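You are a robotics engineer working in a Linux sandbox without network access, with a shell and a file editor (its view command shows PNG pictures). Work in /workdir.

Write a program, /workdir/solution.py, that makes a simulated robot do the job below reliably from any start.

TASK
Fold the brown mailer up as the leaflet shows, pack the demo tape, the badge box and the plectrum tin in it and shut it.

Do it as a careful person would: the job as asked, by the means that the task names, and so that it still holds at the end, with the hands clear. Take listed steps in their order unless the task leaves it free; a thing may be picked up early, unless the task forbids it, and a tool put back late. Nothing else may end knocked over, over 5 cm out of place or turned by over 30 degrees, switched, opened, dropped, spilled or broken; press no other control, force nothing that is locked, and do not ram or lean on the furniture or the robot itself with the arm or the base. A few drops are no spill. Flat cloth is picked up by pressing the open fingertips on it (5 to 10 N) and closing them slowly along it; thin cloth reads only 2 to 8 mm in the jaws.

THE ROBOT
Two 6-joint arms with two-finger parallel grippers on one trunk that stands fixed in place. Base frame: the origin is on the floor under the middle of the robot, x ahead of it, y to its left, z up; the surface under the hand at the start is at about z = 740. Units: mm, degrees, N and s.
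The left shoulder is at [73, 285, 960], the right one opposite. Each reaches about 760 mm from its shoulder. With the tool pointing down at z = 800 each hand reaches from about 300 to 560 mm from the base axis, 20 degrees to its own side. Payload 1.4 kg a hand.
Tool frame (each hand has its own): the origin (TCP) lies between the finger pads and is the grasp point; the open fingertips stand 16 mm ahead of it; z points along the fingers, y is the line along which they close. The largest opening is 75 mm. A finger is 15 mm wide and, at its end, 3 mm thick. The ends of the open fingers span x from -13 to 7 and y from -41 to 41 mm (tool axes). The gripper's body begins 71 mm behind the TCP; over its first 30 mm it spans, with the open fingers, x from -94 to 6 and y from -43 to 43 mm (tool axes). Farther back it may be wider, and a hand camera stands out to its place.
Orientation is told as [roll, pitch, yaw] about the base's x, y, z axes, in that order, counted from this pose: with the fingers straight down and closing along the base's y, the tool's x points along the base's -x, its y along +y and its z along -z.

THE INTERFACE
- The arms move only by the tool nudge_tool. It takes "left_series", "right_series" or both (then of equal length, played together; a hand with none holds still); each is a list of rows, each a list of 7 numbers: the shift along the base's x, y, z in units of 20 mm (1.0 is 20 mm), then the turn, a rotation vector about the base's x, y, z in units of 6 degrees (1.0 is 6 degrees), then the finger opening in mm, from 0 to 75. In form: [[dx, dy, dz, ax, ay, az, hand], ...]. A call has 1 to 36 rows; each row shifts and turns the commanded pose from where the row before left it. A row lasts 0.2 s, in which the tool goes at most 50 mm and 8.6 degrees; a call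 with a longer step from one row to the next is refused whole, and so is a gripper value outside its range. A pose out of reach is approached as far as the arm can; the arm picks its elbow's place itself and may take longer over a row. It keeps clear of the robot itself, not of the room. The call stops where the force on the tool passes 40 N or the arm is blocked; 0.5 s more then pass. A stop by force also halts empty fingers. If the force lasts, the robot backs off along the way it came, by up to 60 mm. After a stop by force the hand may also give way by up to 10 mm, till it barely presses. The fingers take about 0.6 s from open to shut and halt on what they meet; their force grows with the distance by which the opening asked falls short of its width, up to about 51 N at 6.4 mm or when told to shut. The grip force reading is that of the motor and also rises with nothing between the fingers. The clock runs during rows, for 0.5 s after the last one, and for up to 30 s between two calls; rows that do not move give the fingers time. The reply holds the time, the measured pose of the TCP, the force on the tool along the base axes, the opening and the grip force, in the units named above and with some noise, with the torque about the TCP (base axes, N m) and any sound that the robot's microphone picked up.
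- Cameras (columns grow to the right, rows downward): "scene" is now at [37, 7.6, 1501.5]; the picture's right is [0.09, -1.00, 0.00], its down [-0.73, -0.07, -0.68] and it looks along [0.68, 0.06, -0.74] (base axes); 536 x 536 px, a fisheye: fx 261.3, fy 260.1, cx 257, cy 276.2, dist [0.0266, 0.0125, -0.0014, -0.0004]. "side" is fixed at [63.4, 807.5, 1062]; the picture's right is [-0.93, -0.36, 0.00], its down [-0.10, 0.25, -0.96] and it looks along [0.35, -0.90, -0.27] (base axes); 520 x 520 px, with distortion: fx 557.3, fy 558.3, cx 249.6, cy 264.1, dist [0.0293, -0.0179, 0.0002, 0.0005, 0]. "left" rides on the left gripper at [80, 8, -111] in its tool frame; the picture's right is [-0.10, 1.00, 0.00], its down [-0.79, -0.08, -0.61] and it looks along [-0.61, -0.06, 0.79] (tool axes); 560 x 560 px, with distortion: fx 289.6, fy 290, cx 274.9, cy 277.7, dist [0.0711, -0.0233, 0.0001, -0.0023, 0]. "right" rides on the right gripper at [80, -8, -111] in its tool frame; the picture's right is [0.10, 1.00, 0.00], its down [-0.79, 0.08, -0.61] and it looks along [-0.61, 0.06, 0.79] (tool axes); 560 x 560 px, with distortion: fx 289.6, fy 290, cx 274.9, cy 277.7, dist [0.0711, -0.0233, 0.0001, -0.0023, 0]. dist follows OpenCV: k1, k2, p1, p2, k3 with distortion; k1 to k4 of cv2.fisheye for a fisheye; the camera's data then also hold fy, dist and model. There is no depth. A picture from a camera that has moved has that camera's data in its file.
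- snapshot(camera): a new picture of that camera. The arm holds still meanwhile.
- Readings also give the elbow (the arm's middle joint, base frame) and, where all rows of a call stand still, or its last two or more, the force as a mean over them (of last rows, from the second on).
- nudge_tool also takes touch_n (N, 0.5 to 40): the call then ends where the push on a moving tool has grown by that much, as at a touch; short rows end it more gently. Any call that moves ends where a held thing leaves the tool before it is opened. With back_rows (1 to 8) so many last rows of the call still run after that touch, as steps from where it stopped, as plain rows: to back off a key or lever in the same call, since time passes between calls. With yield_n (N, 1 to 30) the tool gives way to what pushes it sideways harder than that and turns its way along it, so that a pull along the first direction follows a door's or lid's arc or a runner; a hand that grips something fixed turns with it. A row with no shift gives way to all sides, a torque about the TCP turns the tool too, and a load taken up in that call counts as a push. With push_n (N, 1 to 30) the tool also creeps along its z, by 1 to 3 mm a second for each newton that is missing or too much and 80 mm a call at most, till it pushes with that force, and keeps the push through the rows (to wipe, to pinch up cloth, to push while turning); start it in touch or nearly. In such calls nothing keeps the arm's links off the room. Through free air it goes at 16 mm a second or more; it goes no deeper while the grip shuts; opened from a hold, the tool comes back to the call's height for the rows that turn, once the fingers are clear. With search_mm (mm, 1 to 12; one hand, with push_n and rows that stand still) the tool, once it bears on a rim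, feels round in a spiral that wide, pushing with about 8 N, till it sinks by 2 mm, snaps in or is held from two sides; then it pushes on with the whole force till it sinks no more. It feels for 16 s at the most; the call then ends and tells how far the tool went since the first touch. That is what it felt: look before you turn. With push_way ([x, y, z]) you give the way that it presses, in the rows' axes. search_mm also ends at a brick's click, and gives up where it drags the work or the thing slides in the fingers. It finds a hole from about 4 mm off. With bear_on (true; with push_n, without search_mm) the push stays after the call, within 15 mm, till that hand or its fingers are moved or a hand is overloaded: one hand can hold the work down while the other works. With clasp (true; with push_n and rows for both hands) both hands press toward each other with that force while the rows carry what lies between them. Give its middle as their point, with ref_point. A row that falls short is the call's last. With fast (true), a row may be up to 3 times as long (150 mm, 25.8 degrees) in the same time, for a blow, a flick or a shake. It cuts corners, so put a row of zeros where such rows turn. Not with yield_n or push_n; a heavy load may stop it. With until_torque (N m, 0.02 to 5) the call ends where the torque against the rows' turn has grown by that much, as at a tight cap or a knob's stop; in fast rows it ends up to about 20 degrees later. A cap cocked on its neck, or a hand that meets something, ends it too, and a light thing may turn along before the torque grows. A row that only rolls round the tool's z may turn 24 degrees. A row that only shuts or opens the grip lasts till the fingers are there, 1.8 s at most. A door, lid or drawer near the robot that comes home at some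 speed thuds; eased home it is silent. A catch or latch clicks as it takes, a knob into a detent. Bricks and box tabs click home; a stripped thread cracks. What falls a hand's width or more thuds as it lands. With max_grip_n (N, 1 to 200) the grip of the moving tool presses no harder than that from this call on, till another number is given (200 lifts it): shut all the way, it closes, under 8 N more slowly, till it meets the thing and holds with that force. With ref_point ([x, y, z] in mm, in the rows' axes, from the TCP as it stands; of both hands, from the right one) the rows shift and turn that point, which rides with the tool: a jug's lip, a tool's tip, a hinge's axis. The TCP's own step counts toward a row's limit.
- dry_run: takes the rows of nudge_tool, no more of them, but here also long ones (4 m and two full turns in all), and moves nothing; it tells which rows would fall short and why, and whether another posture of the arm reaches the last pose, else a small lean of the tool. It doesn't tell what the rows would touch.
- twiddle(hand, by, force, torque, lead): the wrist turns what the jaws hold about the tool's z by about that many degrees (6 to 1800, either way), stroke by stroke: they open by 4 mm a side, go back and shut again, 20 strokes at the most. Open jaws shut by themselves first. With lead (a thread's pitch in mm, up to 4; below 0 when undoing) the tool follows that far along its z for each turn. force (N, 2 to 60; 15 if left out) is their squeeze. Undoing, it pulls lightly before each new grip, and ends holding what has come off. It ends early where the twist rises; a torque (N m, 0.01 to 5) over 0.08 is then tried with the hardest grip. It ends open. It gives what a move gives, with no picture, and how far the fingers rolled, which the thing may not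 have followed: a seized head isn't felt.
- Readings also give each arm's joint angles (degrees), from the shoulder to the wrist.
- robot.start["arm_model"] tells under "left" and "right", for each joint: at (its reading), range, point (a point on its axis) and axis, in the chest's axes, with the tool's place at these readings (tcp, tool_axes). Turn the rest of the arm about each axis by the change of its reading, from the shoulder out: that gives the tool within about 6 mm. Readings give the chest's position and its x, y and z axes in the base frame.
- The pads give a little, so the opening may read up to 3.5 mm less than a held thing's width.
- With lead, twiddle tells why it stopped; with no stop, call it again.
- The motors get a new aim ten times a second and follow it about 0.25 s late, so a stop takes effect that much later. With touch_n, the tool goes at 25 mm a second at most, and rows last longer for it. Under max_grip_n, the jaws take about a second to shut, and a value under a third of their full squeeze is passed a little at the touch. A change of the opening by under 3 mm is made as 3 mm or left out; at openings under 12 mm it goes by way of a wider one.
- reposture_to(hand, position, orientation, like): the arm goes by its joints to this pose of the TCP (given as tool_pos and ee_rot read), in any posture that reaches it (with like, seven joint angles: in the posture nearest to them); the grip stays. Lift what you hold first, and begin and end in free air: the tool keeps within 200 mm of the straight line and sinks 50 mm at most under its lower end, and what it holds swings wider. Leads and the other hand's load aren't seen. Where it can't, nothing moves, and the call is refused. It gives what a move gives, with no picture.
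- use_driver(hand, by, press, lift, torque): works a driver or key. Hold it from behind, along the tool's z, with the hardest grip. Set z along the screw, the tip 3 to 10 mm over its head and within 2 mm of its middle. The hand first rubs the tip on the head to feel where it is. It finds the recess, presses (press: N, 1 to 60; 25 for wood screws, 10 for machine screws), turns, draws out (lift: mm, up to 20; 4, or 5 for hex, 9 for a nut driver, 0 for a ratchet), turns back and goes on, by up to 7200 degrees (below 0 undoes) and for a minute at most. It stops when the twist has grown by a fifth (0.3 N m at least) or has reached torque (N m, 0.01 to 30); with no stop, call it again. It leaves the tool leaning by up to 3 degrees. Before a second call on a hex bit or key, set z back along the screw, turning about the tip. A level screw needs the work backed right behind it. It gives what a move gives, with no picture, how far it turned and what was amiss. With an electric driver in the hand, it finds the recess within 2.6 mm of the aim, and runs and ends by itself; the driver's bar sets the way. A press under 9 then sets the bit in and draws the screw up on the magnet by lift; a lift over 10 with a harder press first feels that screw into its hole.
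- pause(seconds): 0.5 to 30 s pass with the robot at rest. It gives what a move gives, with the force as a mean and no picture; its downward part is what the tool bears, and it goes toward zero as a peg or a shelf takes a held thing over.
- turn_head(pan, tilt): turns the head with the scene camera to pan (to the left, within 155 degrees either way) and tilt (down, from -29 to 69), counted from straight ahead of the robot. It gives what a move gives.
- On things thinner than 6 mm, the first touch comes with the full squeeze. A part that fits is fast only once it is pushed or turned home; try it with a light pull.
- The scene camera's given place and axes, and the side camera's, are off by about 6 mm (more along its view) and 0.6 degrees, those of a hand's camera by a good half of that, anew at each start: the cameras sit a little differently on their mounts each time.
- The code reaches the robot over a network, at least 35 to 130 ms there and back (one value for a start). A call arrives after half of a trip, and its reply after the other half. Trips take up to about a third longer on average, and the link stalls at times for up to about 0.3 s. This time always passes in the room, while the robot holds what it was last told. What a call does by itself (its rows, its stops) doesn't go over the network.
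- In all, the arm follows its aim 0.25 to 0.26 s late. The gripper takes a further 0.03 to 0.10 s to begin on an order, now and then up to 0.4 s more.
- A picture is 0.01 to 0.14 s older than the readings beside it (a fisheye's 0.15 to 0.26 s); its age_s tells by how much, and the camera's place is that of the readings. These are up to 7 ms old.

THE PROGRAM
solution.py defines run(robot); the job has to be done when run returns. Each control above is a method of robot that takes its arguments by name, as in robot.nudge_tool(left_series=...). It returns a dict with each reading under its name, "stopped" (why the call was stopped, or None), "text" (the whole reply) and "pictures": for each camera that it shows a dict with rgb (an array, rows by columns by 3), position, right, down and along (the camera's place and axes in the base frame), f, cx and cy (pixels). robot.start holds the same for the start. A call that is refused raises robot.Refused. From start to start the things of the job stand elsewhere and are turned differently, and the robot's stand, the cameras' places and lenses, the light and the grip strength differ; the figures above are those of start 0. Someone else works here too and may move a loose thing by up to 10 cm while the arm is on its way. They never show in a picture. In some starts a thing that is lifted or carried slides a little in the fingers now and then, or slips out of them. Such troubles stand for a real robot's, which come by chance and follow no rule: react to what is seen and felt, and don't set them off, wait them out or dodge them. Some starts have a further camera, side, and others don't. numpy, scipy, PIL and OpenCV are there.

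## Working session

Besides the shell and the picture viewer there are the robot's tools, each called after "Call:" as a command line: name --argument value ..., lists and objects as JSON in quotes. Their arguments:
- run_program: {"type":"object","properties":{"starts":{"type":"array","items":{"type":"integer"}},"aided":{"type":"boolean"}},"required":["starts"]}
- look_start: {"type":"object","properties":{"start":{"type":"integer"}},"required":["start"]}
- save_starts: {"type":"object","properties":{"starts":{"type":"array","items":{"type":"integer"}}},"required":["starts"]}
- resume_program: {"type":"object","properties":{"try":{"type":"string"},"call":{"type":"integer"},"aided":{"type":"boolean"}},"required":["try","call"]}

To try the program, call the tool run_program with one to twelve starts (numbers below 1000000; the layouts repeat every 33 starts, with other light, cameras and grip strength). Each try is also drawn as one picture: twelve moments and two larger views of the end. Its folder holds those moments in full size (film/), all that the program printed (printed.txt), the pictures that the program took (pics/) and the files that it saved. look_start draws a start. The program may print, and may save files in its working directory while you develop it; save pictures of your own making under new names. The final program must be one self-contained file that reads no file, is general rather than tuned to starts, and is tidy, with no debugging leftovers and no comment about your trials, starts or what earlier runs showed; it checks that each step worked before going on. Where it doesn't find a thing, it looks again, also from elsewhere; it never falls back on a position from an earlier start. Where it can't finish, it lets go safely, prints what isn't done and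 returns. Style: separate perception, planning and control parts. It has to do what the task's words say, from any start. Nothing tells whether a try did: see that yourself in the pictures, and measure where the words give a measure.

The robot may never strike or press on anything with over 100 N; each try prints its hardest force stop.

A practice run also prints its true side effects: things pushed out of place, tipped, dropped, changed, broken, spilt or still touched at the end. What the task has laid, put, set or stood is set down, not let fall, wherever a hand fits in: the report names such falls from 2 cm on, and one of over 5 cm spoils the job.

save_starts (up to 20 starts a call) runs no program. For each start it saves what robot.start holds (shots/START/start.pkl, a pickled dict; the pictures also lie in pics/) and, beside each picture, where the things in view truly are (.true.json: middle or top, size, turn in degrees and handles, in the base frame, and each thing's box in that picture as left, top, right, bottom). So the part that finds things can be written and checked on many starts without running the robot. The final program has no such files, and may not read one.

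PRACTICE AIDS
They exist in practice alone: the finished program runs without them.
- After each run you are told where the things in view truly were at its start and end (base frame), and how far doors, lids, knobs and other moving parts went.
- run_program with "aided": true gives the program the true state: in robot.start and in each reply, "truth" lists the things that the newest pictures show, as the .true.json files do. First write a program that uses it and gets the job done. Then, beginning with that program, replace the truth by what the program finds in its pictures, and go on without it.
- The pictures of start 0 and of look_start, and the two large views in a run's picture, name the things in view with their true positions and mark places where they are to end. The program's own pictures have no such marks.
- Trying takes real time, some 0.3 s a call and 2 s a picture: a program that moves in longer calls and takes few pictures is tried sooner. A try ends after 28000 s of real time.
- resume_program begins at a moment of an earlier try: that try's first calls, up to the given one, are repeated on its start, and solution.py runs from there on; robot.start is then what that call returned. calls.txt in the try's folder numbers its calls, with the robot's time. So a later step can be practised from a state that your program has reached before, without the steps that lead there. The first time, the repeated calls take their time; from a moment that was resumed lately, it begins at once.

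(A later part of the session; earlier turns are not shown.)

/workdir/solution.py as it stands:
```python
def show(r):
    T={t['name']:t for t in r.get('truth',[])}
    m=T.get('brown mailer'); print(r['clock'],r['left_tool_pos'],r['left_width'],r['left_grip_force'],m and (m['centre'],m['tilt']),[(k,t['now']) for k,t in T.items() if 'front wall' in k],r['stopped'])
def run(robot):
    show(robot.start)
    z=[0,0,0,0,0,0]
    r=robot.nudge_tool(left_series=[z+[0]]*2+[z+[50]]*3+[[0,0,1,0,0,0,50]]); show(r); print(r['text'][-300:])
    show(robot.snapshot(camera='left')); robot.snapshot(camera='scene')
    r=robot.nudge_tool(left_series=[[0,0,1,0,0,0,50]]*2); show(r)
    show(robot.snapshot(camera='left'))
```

View /workdir/runs/088_start14/pics/261_left.png

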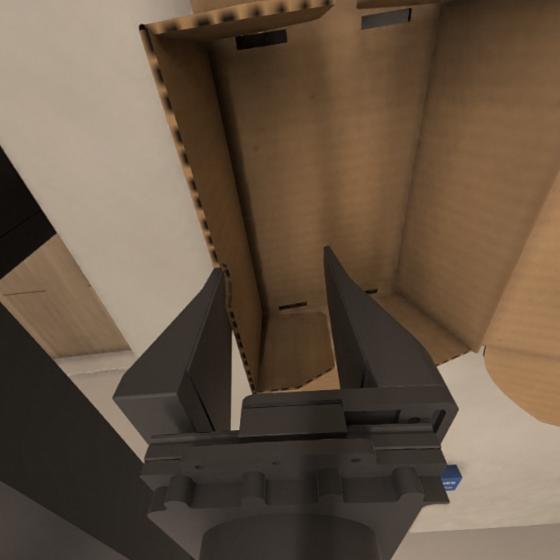

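```bash
cd /workdir; ls; wc -l src/*.py; cat mk.sh; cat dev/hook.py
```

```text
__pycache__
dev
last.sh
lg.sh
log.txt
mk.sh
pics
runs
shots
show.sh
sm.sh
solution.py
src
start0
tmp
tools
   305 src/a_geometry.py
   499 src/b_see.py
   710 src/c_plan.py
   186 src/d_control.py
   517 src/e_job.py
  2217 total
# usage: sh mk.sh [FIX=True STOP=None RESUME=None ...]   |   sh mk.sh final
cd /workdir; cat src/[a-e]_*.py > solution.py
if [ "$1" != final ]; then cat dev/hook.py >> solution.py; printf 'FIX=True\nSTOP=None\nRESUME=None\n' >> solution.py; for a in "$@"; do echo "$a" >> solution.py; done; fi
python3 -m py_compile solution.py; wc -l solution.py


# ---------------------------------------------------------------- development hook
import pickle,builtins,time,glob,inspect,traceback,types
np.set_printoptions(precision=1,suppress=True,linewidth=200)
_LOG=open('log.txt','w')
def print(*a,**k): builtins.print(*a,**k,file=_LOG,flush=True)
NAMES={'front':'front wall','back':'back wall','lid':'lid','flap':'tuck flap'}
for s_,n_ in ((1,'right'),(-1,'left')):
    for k_,v_ in {'front ear':'front ear','back ear':'back ear','outer':'outer wall','top':'wall top','inner':'inner wall','wing':'lid wing'}.items(): NAMES[k_,s_]=n_+' '+v_
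def short(k): return k if isinstance(k,str) else k[0].replace('front ','f').replace('back ','b')+'+-'[k[1]<0]
I=lambda v:'('+','.join('%.0f'%x for x in v)+')'
FINE=False
H=types.SimpleNamespace(n=0,T={},seen=set(),off=np.zeros(3),shown={},clock=0,looks=[],states=[],job=None,text='',t0=time.time(),used=[])
def truth():
    t=H.T['brown mailer']; return Mailer(t['centre'][0]+H.off[0],t['centre'][1]+H.off[1],t['yaw']+H.off[2],{k:H.T[n]['now'] for k,n in NAMES.items() if n in H.T})
def changes():
    if not H.T: return ''
    m=truth(); t=H.T['brown mailer']; a={short(k):round(v,1) if FINE and k in ('back','front') else round(v) for k,v in m.angles.items()}
    a['@']='%d,%d,%d'%(*t['centre'][:2],t['yaw'])+(' T%d'%t['tilt'] if t['tilt'] else '')
    for n in SIZES:
        if n in H.T: u=H.T[n]; a[n[:3]]='%d,%d,%d,%d'%(*u['centre'],u['yaw'])+(',T%d'%u['tilt'] if u['tilt'] else '')
    old,H.shown=H.shown,a
    return ' '.join(f'{k}={v}' for k,v in a.items() if old.get(k,0)!=v)
def caller():
    fs=[f for f in inspect.stack(0) if isinstance(f.frame.f_locals.get('self'),Job) and f.function not in ('play','visit','bear_down','<lambda>','<dictcomp>')]
    if not fs: return ''
    src=SRC[fs[0].lineno-1]; k=re.findall(r'(?:stroke|plan|hold)\.(?!hand)(\w+)',src)
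    return k[-1] if k else fs[0].function
try: SRC=open(__file__).read().split('\n')
except Exception: SRC=['']*5000
_call=Body.call
def call(self,control,**kw):
    r=_call(self,control,**kw); H.n+=1; H.clock=r.get('clock',H.clock)
    for t in r.get('truth',[]): H.T[t['name'].replace('brown mailer ','')]=t
    H.text+=' '.join(l[-100:] for l in r['text'].split('\n') if 'reach' in l or 'heard' in l)+(' <%s>'%r['stopped'][:110] if r['stopped'] else '')
    if 'left_force' in r: H.r=r
    return r
Body.call=call
_move=Body.move
def move(self,ways,*a,**kw):
    H.text=''
    try: _move(self,ways,*a,**kw)
    finally:
        c=caller(); ch=changes()
        big=any(np.linalg.norm(self.arms[h].finger(w[-1].pad)-w[-1].p)>4.5 for h,w in ways.items()) and H.job.body.head_pose
        if c!='pose_both' and H.job.body.head_pose or ch or H.text or big:
            m=truth() if H.T else H.job.mailer or Mailer(0,0,0); out=[]
            for h,w in ways.items():
                arm=self.arms[h]; p=arm.finger(w[-1].pad); R=arm.errors.true_pose(arm.q,arm.aim.flanks)[1]
                out.append(f"{h[0]}{I(m.local(p))} F{I(H.r[h+'_force']@m.R)} e{I((p-w[-1].p)@m.R)} r{I(rotvec_of(R@w[-1].R.T)@m.R)} w{arm.width:.1f}")
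            print(H.n,c,*(out if c!='pose_both' or big else []),ch,H.text)
Body.move=move
_view=Body.view
def view(self,name):
    cam=_view(self,name); cam.meta=dict(n=H.n,name=name,pos=cam.pos,R=cam.R,tint=cam.tint,balls=np.vstack([a.balls() for a in self.arms.values()])); return cam
Body.view=view
plain=lambda m:(*m.pos[:2],m.yaw,dict(m.angles))
def keep(**k):
    H.looks.append(k); pickle.dump(H.looks,open('looks.pkl','wb'))
_read=read_mailer
def read_mailer(guesses,cameras,ranges,*a,**kw):
    t0=time.process_time(); fit=_read(guesses,cameras,ranges,*a,**kw); f=fit.mailer; c=caller(); line=f'{H.n} {c.upper()} {fit.matched}/{fit.expected}={fit.share:.2f} {time.process_time()-t0:.1f}s'
    if not H.T:
        keep(kind=c,guesses=[plain(g) for g in guesses],ranges=ranges,cams=[k.meta for k in cameras],truth=None,got=plain(f))
        print(line,I((*f.pos[:2],f.yaw)),*[f'{short(k)}={f.angles[k]:.0f}' for k in ranges]); return fit
    m=truth(); d=(f.pos-m.pos)[:2]; dy=wrap(f.yaw-m.yaw); da={k:f.angles[k]-m.angles[k] for k in PANELS}
    keep(kind=c,guesses=[plain(g) for g in guesses],ranges=ranges,cams=[k.meta for k in cameras],truth=plain(m),got=plain(f))
    bad=np.linalg.norm(d)>7 or abs(dy)>4 or fit.share<FAIR_FIT or any(abs(da[k])>14 for k in ranges if k[0] not in ('top','inner'))
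    print(line,'d',I((*d,dy)),*[f'{short(k)}{v:+.0f}' for k,v in da.items() if k in ranges or abs(v)>6],'FIX'*bool(bad and FIX)+'BAD'*bool(bad and not FIX),changes())
    if bad and FIX: fit=Fit(m,fit.cameras,fit.information,100,100)
    return fit
_find=find_item
def find_item(cam,name,near=None,**kw):
    it=_find(cam,name,near,**kw); t=H.T.get(name); keep(kind='item',name=name,cams=[cam.meta],truth=t,off=H.off,near=near)
    if t:
        true=Item(name,vec(t['centre'][0]+H.off[0],t['centre'][1]+H.off[1],TABLE),t['yaw'])
        print(H.n,'ITEM',name,cam.meta['name'],'none' if it is None else I((*(it.foot-true.foot)[:2],wrap(it.yaw-true.yaw,360 if name==TAPE else 180))),changes())
        if it is None and FIX and near is not None and not t['tilt']: it=true; print('FIX')
    else: print(H.n,'ITEM',name,cam.meta['name'],'none' if it is None else I((*it.foot[:2],it.yaw)))
    return it
_inbox=seen_in_box
def seen_in_box(cam,name,box):
    s=_inbox(cam,name,box); t=H.T.get(name); keep(kind='inbox',name=name,cams=[cam.meta],truth=t,off=H.off,box=plain(box))
    if t:
        m=truth(); l=m.local(vec(*t['centre'])+(*H.off[:2],0)); inside=bool((abs(l[:2])<(84,55)).all()); print(H.n,'INBOX',name,s,I(l),round(wrap(t['yaw']-m.yaw,180)),t['tilt'],'FIX'*(s!=inside and FIX))
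        if FIX: s=inside
    else: print(H.n,'INBOX',name,s)
    return s
_cal=calibrate
def calibrate(blank,shots):
    e,b,c=_cal(blank,shots)
    if H.T: H.off=np.zeros(3); m=truth(); H.off=vec(*(b.pos-m.pos)[:2],0)
    print(H.n,'CAL',c,H.off,*[f"{h} {x.terms['zero']} {x.terms['shift']}" for h,x in e.items()]); return e,b,c
def freeze(job,i):
    arms={h:dict(change=np.concatenate(list(a.errors.terms.values()))-ArmErrors.TYPICAL,aim=dict(vars(a.aim)),rest={k:getattr(a,k) for k in ('mount','axes','pose','q','width','in_step')}) for h,a in job.arms.items()}
    H.states.append(dict(n=H.n,clock=H.clock,step=job.steps()[i][0],mailer=job.mailer and plain(job.mailer),items={n:(t.foot,t.yaw) for n,t in job.items.items()},side=job.side,locked=set(job.locked),head=job.body.head_pose,tints=dict(job.body.tints),arms=arms,T=dict(H.T),off=H.off))
    pickle.dump(H.states,open('steps.pkl','wb'))
def thaw(robot):
    real=robot.start; job=Job(types.SimpleNamespace(start=pickle.load(open('/workdir/shots/0/start.pkl','rb')))); job.body.robot=robot
    f,S=min(((f,s) for f in sorted(glob.glob('/workdir/runs/'+RESUME+'*/steps.pkl')) for s in pickle.load(open(f,'rb'))),key=lambda k:abs(k[1]['clock']-real['clock'])+sum(np.linalg.norm(k[1]['arms'][h]['rest']['pose'][0]-real[h+'_tool_pos']) for h in SIDE))
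    job.mailer=Mailer(*S['mailer']); job.items={n:Item(n,*t) for n,t in S['items'].items()}; job.side=S['side']; job.locked=S['locked']; job.body.head_pose=S['head']; job.body.tints=S['tints']
    for h,a in job.arms.items(): d=S['arms'][h]; a.errors=ArmErrors(h,d['change']); a.aim=Aim(**d['aim']); vars(a).update(d['rest'])
    H.n,H.T,H.off=S['n'],S['T'],S['off']; print('resumed',f,S['step']); return job,[n for n,_ in job.steps()].index(S['step'])
def run(robot):
    job,first=thaw(robot) if robot.start.get('clock',1)>0 else (Job(robot),0); H.job=job
    try:
        for i,(name,step) in enumerate(job.steps()):
            if i<first: continue
            freeze(job,i); print(f'== {H.n} {name} sim {H.clock:.0f} real {time.time()-H.t0:.0f}')
            if name==STOP: break
            step()
        else: print('ALL DONE')
    except Trouble as e: print('GIVING UP',name,e)
    except Exception: print('CRASH',traceback.format_exc())
    job.stand_clear(); job.body.view('scene'); H.shown={}; print('END',changes(),f'sim {H.clock:.0f} real {time.time()-H.t0:.0f}')
```

```bash
cd /workdir; cat src/e_job.py
```

```text
# ======================================================================================
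# The job: each step is tried, looked at and, if need be, tried again
# ======================================================================================


class Job:
    TRIES = 3

    def __init__(self, robot):
        self.body = Body(robot)
        self.arms = self.body.arms
        self.mailer, self.items, self.side = None, {}, 1
        self.outcomes, self.locked = [], set()

    def steps(self):
        walls = {-1: 'left', 1: 'right'}
        return [('find the mailer', self.find_bearings),
                ('make room for it', self.make_room),
                ('fold the front wall', self.fold_front),
                ('fold the back wall', self.fold_back),
                *((f'turn the {name} ears in', partial(self.fold_ears, s)) for s, name in reversed(walls.items())),
                *((f'roll the {name} wall', partial(self.fold_side, s)) for s, name in walls.items()),
                *((f'pack the {name}', partial(self.pack, name)) for name in BERTHS),
                *((f'fold the {name} wing', partial(self.fold_wing, s)) for s, name in walls.items()),
                ('fold the tuck flap', self.fold_flap),
                ('shut the lid', self.shut)]

    # Moving about

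    def play(self, hand, *phases, **options):
        for ways in phases:
            self.body.move({hand: ways}, **options)

    def room(self, hand, but=None):
        mailers = [self.mailer, *self.outcomes] if self.mailer else []
        items = [item for name, item in self.items.items() if name != but]
        return Room(mailers, items, self.arms[OTHER[hand]].balls())

    def routed(self, hand, ways):
        """These ways, with a route through free air to the first of them."""
        return self.room(hand).route(hand, self.arms[hand].here(), ways[0]) + ways[1:]

    def visit(self, hand, ways, **options):
        self.play(hand, self.routed(hand, ways), **options)

    def pose_both(self, pose):
        routes = {hand: self.routed(hand, [pose(hand)]) for hand in SIDE}
        self.body.move(routes)
        for hand, route in routes.items():
            if len(route) > 4:
                self.arms[hand].get_in_step()

    def bear_down(self, hand, ways):
        """Play ways that end in a lasting push. Where the robot takes that for being blocked, push less."""
        self.play(hand, ways[:-1], settle=0)
        for share in (1, 0.82, 0.66):
            with suppress(Trouble):
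                return self.play(hand, [ways[-1].but(force=share * ways[-1].force)])
        raise Trouble(f'the {hand} hand cannot bear down')

    def expect_grip(self, hand, least, what):
        if self.arms[hand].width < least:
            raise Trouble(f'the {hand} hand has no hold of the {what}')

    def pinch(self, hand, way, what, opening=50):
        self.visit(hand, [way.back(60, opening=opening), way.but(step=15)])
        self.play(hand, [way.but(opening=0, rows=1)], settle=2)
        self.expect_grip(hand, 1.2, what)

    def let_go(self, hand, opening=50):
        here = self.arms[hand].here()
        self.play(hand, [here.but(rows=2), here.but(opening=opening, rows=3), here.back(60, opening=opening)], settle=0)

    def lift_off(self, hand):
        here = self.arms[hand].here()
        self.play(hand, [here.but(rows=2), here.raised(850)], settle=0)

    def back_out(self):
        """Free both hands from whatever they were at."""
        for hand, arm in self.arms.items():
            if self.room(hand).clearance(hand, arm.here(), arm.width) > 25:
                continue
            pinching = arm.aim.opening < arm.width - 0.8
            here = arm.here().but(opening=min(arm.width + 25, 75) if pinching else arm.aim.opening)
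            for out in (here.back(60), here.back(25).but(50 * UP), here.but(60 * UP)):
                with suppress(Trouble):
                    self.play(hand, [here.but(rows=4), out.but(step=12)], max_grip_n=200)
                    break

    # Looking

    def survey(self, ranges=None):
        """Stand back and read the mailer's place, and the creases in ranges, from three sides."""
        self.pose_both(watching)
        guesses = [*self.outcomes, self.mailer]
        fit = read_mailer(guesses, [self.body.view(name) for name in ('scene', *SIDE)], ranges or {})
        if fit.share < FAIR_FIT:
            self.pose_both(stowed)
            fit = read_mailer(guesses, [self.body.view('scene')], ranges or {})
        if fit.share < FAIR_FIT:
            raise Trouble('the mailer cannot be made out')
        self.mailer, self.outcomes = fit.mailer, []

    def glance(self, *hands):
        """Check the mailer's place while the hands are at work on it."""
        fit = read_mailer([self.mailer], [self.body.view(name) for name in ('scene', *hands)], {})
        if fit.share >= GOOD_FIT:
            distance, turn = offset_from(fit.mailer, (*self.mailer.pos[:2], self.mailer.yaw))
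            self.mailer = self.mailer.placed(*fit.mailer.pos[:2], fit.mailer.yaw)
            if distance > 20 or turn > 10:
                raise Trouble('the mailer has moved')

    def locate(self, name):
        """Find a thing on the table: with the head's camera, else with the hands' from several places."""
        self.pose_both(stowed)
        item = find_item(self.body.view('scene'), name)
        own = BERTHS[name].hand
        for hand, pose in ((hand, pose) for hand in (own, OTHER[own]) for pose in searching(hand)):
            if item:
                break
            self.body.move({hand: self.routed(hand, [pose]), OTHER[hand]: self.routed(OTHER[hand], [stowed(OTHER[hand])])})
            item = find_item(self.body.view(hand), name)
        if not item:
            raise Trouble(f'the {name} is not to be seen')
        self.items[name] = item

    def find_blank(self):
        self.pose_both(stowed)
        scene = self.body.view('scene')
        rough, _ = find_mailer(scene, Mailer(400, 0, 0), range(0, 360, 4), 1000)
        fit = fit_outline(rough, [scene], [(0, 0)], (20, 6))
        return scene, fit.mailer if fit.share >= FAIR_FIT else None

    def find_bearings(self):
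        """Find the flat blank, and use it as a chart to learn where the hands and the cameras truly are."""
        self.body.call('turn_head', pan=0, tilt=62)
        (scene, blank), shots = self.find_blank(), []
        for attempt in range(self.TRIES + 1):
            if blank is None:
                self.body.call('turn_head', pan=0, tilt=58 - 3 * attempt)
                scene, blank = self.find_blank()
                continue
            self.mailer = blank
            self.items = {name: item for name in SIZES if (item := find_item(scene, name))}
            for hand, arm in self.arms.items():
                for view in calibration_views(hand, blank.pos, 13, attempt):
                    self.visit(hand, [view])
                    shots.append(arm.shot(self.body.camera(hand)))
                self.visit(hand, [stowed(hand)])
            scene, blank = self.find_blank()
            if blank is None or max(offset_from(blank, (*self.mailer.pos[:2], self.mailer.yaw))) > 2:
                shots = []
                continue
            errors, exact, count = calibrate(blank, shots)
            if count >= 6:
                break
        else:
            raise Trouble('the flat blank cannot be made out')
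        head = locate_camera(scene, exact).cameras[0]
        self.mailer, self.body.head_pose = exact, (head.pos, head.R)
        for hand, arm in self.arms.items():
            self.body.tints[hand] = np.median([shot.camera.tint for shot in shots if shot.hand == hand], 0)
            arm.errors = errors[hand]
            arm.rebase()

    # Trying

    def achieve(self, done, attempt, look, tries=TRIES):
        """Make attempts, and look after each, till a thing is done."""
        for _ in range(tries):
            if done():
                return
            try:
                attempt()
            except Trouble as trouble:
                print(f'Starting over: {trouble}.')
                self.back_out()
            look()
        if not done():
            raise Trouble(f'it did not work in {tries} attempts')

    def achieve_fold(self, attempt, ranges, least, prepare):
        """Fold till the first crease in ranges rests at the least angle or more."""
        def prepared_attempt():
            prepare()
            attempt()
        crease = next(iter(ranges))
        self.achieve(lambda: self.mailer.angles[crease] >= least, prepared_attempt, lambda: self.survey(ranges))

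    def expect(self, *shapes):
        """Note the angles that the mailer may have after the stroke that now begins."""
        self.outcomes = [self.mailer.bent(angles) for angles in shapes]

    def is_at(self, station, distance, turn):
        return np.less(offset_from(self.mailer, station), (distance, turn)).all()

    # The things to pack

    def close_in(self, plan):
        """Look at a thing from ever closer. Returns the plan for where it truly stands, or None if it has moved."""
        name = plan.item.name
        for stage in range(len(plan.looks)):
            self.play(plan.hand, [plan.looks[stage]] if stage else self.routed(plan.hand, plan.looks[:1]))
            seen = find_item(self.body.view(plan.hand), name, near=plan.item.foot)
            if seen is None:
                raise Trouble(f'the {name} is not where it was')
            self.items[name], turn = seen, wrap(seen.yaw - plan.item.yaw, 180)
            if np.linalg.norm(seen.foot - plan.item.foot) > 15 or abs(turn) > 15:
                self.play(plan.hand, plan.looks[:1], settle=0)
                return None
            plan = plan.from_place(replace(seen, yaw=plan.item.yaw + turn))
        return plan

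    def pick_up(self, name, plan_for):
        """Take a thing, and return the plan that it is held for."""
        for _ in range(self.TRIES):
            plan = plan_for(self.items[name])
            if plan is None:
                raise Trouble(f'there is no way to take the {name} where it stands')
            if plan := self.close_in(plan):
                break
        else:
            raise Trouble(f'the {name} keeps moving')
        self.play(plan.hand, plan.take, settle=2)
        if self.arms[plan.hand].finger()[2] > plan.grip.p[2] + 8:
            raise Trouble(f'the fingers have landed on the {name}')
        self.play(plan.hand, [plan.grip.but(opening=min(plan.width + 14, 75), rows=3)], settle=0)
        self.play(plan.hand, [plan.grip.but(opening=0, rows=1)], settle=9, max_grip_n=25)
        self.expect_grip(plan.hand, plan.width - 6, name)
        return plan

    def carry(self, name, plan_for):
        plan = self.pick_up(name, plan_for)
        arm = self.arms[plan.hand]
        least = arm.width - 6
        try:
            for ways in (plan.lift, plan.track, plan.lower):
                self.play(plan.hand, ways, carrying=True)
                self.expect_grip(plan.hand, least, name)
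        except Trouble:
            if arm.width > least:
                self.play(plan.hand, plan.way_back(arm.here()), carrying=True)
            raise
        self.items[name] = plan.goal
        self.play(plan.hand, plan.leave, max_grip_n=200)
        return plan

    def park(self, name, swept):
        """Bring a thing to where it is out of the way and handy for packing."""
        def parked():
            item = self.items[name]
            return out_of_the_way(item, swept) and plan_packing(item, Mailer(*WallHold.STATION))

        def plan_for(item):
            spots = parking_spots(item, [other for other in self.items.values() if other.name != name], swept)
            return plan_parking(item, spots, self.room(BERTHS[name].hand, but=name))

        self.achieve(parked, lambda: self.carry(name, plan_for), lambda: self.locate(name), 4)

    def make_room(self):
        self.side = 1 if abs(wrap(self.mailer.yaw)) <= 90 else -1
        for name in BERTHS:
            self.locate(name)
        path = [slid(self.mailer, flat_station(self.side), share) for share in np.linspace(0, 1, 9)]
        swept = np.vstack([mailer_points(blank) for blank in path])
        for name in sorted(BERTHS, key=lambda name: -abs(self.items[name].foot[1])):
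            self.park(name, swept)
        self.survey()

    def pack(self, name):
        def packed():
            return (abs(self.mailer.local(self.items[name].foot)[:2]) < (80, 52)).all()

        def attempt():
            self.park(name, mailer_points(self.mailer))
            self.bring_box(WallHold.STATION)
            plan = self.carry(name, lambda item: plan_packing(item, self.mailer))
            self.play(plan.hand, plan.exit, settle=0)

        def look():
            self.survey()
            self.visit('right', [peering(self.mailer)])
            inside = seen_in_box(self.body.view('right'), name, self.mailer)
            self.visit('right', [watching('right')], settle=0)
            if inside:
                self.items[name] = BERTHS[name].item(name, self.mailer)
            else:
                self.locate(name)

        self.achieve(packed, attempt, look, 4)

    # The mailer

    def bring_blank(self):
        def shove():
            stroke = Shove(self.mailer, station)
            self.body.move({hand: self.routed(hand, ways) for hand, ways in stroke.approach.items()})
            self.outcomes = [stroke.result]
            self.body.move(stroke.slide)
            if ways := stroke.catch_up({hand: arm.finger() for hand, arm in self.arms.items()}):
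                self.body.move(ways)
            self.body.move(stroke.leave)

        station = flat_station(self.side)
        self.achieve(lambda: self.is_at(station, 22, 8), shove, self.survey, 8)

    def bring_box(self, station, distance=12, turn=4):
        def drag():
            stroke = Drag(self.mailer, station)
            self.visit(OTHER[stroke.hand], [stowed(OTHER[stroke.hand])], settle=0)
            self.pinch(stroke.hand, stroke.grip, 'front wall')
            self.outcomes = [stroke.result]
            self.play(stroke.hand, stroke.track, settle=2)
            self.mailer = stroke.result
            self.let_go(stroke.hand)

        self.achieve(lambda: self.is_at(station, distance, turn), drag, self.survey, 6)

    def fold_front(self):
        def attempt():
            hand, holder = HAND_AT[self.side], HAND_AT[-self.side]
            self.bear_down(holder, self.routed(holder, FrontFold(self.mailer, self.side).hold))
            self.glance(holder, hand)
            stroke = FrontFold(self.mailer, self.side, next(forces))
            self.visit(hand, stroke.approach, settle=0)
            for _ in range(6 if self.mailer.angles['front'] < 15 else 0):
                self.play(hand, stroke.catch)
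                self.play(hand, stroke.lift, settle=0)
                caught = stroke.edge_caught(self.arms[hand].finger(stroke.lift[-1].pad))
                self.play(hand, stroke.lower if caught else stroke.start_over, settle=0)
                if caught:
                    break
            self.expect({'front': 89, **dict.fromkeys(ears, -25)})
            self.play(hand, *stroke.fold)
            self.body.wait(3)
            self.play(hand, stroke.leave)
            self.lift_off(holder)

        forces, ears = iter((19, 21, 24)), {('front ear', s): (-48, 12) for s in BOX_SIDES}
        self.achieve_fold(attempt, {'front': (0, 108), **ears}, 80, self.bring_blank)

    def fold_back(self):
        def attempt():
            hand, holder = HAND_AT[-self.side], HAND_AT[self.side]
            self.pinch(holder, BackFold(self.mailer, self.side).anchor, 'front wall')
            self.mailer = self.mailer.placed(*BackFold.station(self.side))
            stroke = BackFold(self.mailer, self.side)
            self.body.move({holder: stroke.tip_up, hand: self.routed(hand, stroke.approach)})
            self.play(hand, stroke.scoop)
            self.play(holder, stroke.set_down, settle=0)
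            self.bear_down(holder, self.routed(holder, stroke.hold))
            self.glance(holder)
            stroke = BackFold(self.mailer, self.side)
            self.expect({'back': 76, 'lid': -44, **{('back ear', s): -8 for s in BOX_SIDES}})
            self.play(hand, stroke.take, settle=2)
            self.expect_grip(hand, 1.2, 'lid')
            self.play(hand, *stroke.fold)
            self.lift_off(holder)
            self.visit(holder, [watching(holder)], settle=0)
            self.play(hand, *stroke.overfold)
            self.body.wait(4)
            self.play(hand, stroke.ease)
            self.let_go(hand)

        self.achieve_fold(attempt, {'back': (0, 96), 'lid': (-72, 24)}, 62,
                          lambda: self.bring_box(BackFold.station(self.side), 80, 30))

    def fold_ears(self, side):
        def attempt():
            hand, holder = HAND_AT[side], HAND_AT[-side]
            self.bear_down(holder, self.routed(holder, EarFold(self.mailer, 'front', side).hold))
            self.glance(hand)
            todo = [wall for wall in ('front', 'back') if self.mailer.angles[wall + ' ear', side] < 72]
            self.expect(dict.fromkeys(ranges, 89))
            for wall in todo:
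                stroke = EarFold(self.mailer, wall, side)
                self.visit(hand, stroke.approach)
                self.play(hand, stroke.take, settle=2)
                self.expect_grip(hand, 1.2, wall + ' ear')
                self.play(hand, stroke.fold)
                self.body.wait(3)
                self.play(hand, stroke.ease)
                self.play(hand, stroke.leave, settle=0)
            self.lift_off(holder)

        def prepared_attempt():
            self.bring_box(box_station(370))
            attempt()

        ranges = {('front ear', side): (-36, 108), ('back ear', side): (-12, 108)}
        self.achieve(lambda: min(self.mailer.angles[ear] for ear in ranges) >= 72, prepared_attempt,
                     lambda: self.survey(ranges))

    def fold_side(self, side):
        def attempt():
            hand, holder = HAND_AT[side], HAND_AT[-side]
            self.bring_box(box_station(385))
            stroke = SideFold(self.mailer, side)
            self.pinch(holder, stroke.anchor, 'far side', 40)
            self.body.move({holder: stroke.tip_up, hand: self.routed(hand, stroke.approach)})
            self.play(hand, stroke.scoop)
            self.play(holder, stroke.set_down, settle=0)
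            self.mailer = self.mailer.bent({'back': 88})
            self.glance(holder)
            stroke, clicks = SideFold(self.mailer, side), self.body.clicks
            self.expect({**dict.fromkeys(ranges, 90), 'front': 88}, dict(zip(ranges, (50, 50, 65))))
            self.play(hand, *stroke.fold)
            if not stroke.dipped(self.arms[hand].finger(stroke.pad)):
                raise Trouble('the inner wall does not go into the box')
            self.play(hand, stroke.squeeze[0], settle=0)
            self.play(hand, stroke.squeeze[1], settle=2)
            self.play(hand, *stroke.push_home, max_grip_n=6)
            if self.body.clicks == clicks:
                self.play(hand, stroke.push_home[0])
                self.let_go(holder, 35)
                self.play(hand, *stroke.push_home[1:])
            if self.body.clicks > clicks:
                self.locked.add(side)
            self.play(hand, stroke.leave, settle=0, max_grip_n=200)
            self.visit(hand, [watching(hand)], settle=0)
            if self.arms[holder].width < 20:
                self.let_go(holder, 35)

        ranges = {('outer', side): (0, 96), ('top', side): (0, 96), ('inner', side): (0, 120)}
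        self.achieve(lambda: side in self.locked and self.mailer.angles['outer', side] > 75, attempt,
                     lambda: self.survey({**ranges, 'back': (66, 96)}))

    @contextmanager
    def wall_held(self, side, as_stop=False):
        hand, hold = HAND_AT[side], WallHold(self.mailer, side, as_stop)
        self.visit(hand, hold.approach)
        self.play(hand, hold.take)
        self.expect_grip(hand, 5, 'side wall')
        self.mailer = hold.result
        self.bear_down(hand, hold.hold)
        self.glance(OTHER[hand])
        yield
        self.play(hand, hold.leave, settle=0)

    def raise_lid(self, side):
        def attempt():
            with self.wall_held(-side):
                stroke = LidLift(self.mailer, side, next(tops))
                self.expect({'lid': -2})
                self.visit(HAND_AT[side], stroke.approach)
                self.play(HAND_AT[side], stroke.push)
                self.body.wait(2)
                self.play(HAND_AT[side], stroke.leave)

        tops = iter((17, 23, 29))
        self.achieve_fold(attempt, {'lid': (-60, 24)}, -14, lambda: self.bring_box(WallHold.STATION, 25, 8))

    def fold_wing(self, side):
        def attempt():
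            with self.wall_held(-side, as_stop=True):
                stroke = WingFold(self.mailer, side)
                self.expect({('wing', side): 92})
                self.visit(HAND_AT[side], stroke.approach)
                self.play(HAND_AT[side], *stroke.fold)
                self.body.wait(3)
                self.play(HAND_AT[side], stroke.leave)

        self.achieve_fold(attempt, {('wing', side): (-12, 108), 'lid': (-42, 30)}, 80, lambda: self.raise_lid(side))

    def fold_flap(self):
        def attempt():
            with self.wall_held(-1):
                stroke = FlapFold(self.mailer, 1)
                self.expect({'flap': 60})
                self.visit(HAND_AT[1], stroke.approach)
                self.play(HAND_AT[1], stroke.take, settle=2)
                self.expect_grip(HAND_AT[1], 1.2, 'tuck flap')
                self.play(HAND_AT[1], *stroke.fold)
                self.body.wait(2)
                self.play(HAND_AT[1], stroke.ease)
                self.let_go(HAND_AT[1], 40)

        self.achieve_fold(attempt, {'flap': (0, 96), 'lid': (-42, 30)}, 42,
                          lambda: self.bring_box(WallHold.STATION, 25, 8))

    def shut(self):
        def attempt():
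            hand, holder = HAND_AT[1], HAND_AT[-1]
            self.bear_down(holder, self.routed(holder, Closing(self.mailer, 1).hold))
            self.glance(hand)
            stroke = Closing(self.mailer, 1)
            self.expect({'lid': 90, 'flap': 92}, {'lid': 45, 'flap': 70})
            self.visit(hand, stroke.approach)
            self.play(hand, *stroke.swing, *stroke.tuck)
            self.body.move({hand: stroke.spread, holder: stroke.unhold})
            self.play(hand, *stroke.press, settle=2)
            self.play(hand, stroke.leave)
            self.body.wait(3)

        self.achieve_fold(attempt, {'lid': (-24, 90), 'flap': (30, 108)}, 84,
                          lambda: self.bring_box(WallHold.STATION, 15, 6))

    def stand_clear(self):
        with suppress(Trouble):
            self.back_out()
            self.pose_both(stowed)


def run(robot):
    job = Job(robot)
    steps = job.steps()
    try:
        while steps:
            steps[0][1]()
            steps.pop(0)
    except Trouble as trouble:
        print(f'Giving up: {trouble}. Not done:', '; '.join(name for name, _ in steps) + '.')
    else:
        print('The mailer is folded, packed and shut.')
    job.stand_clear()
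```

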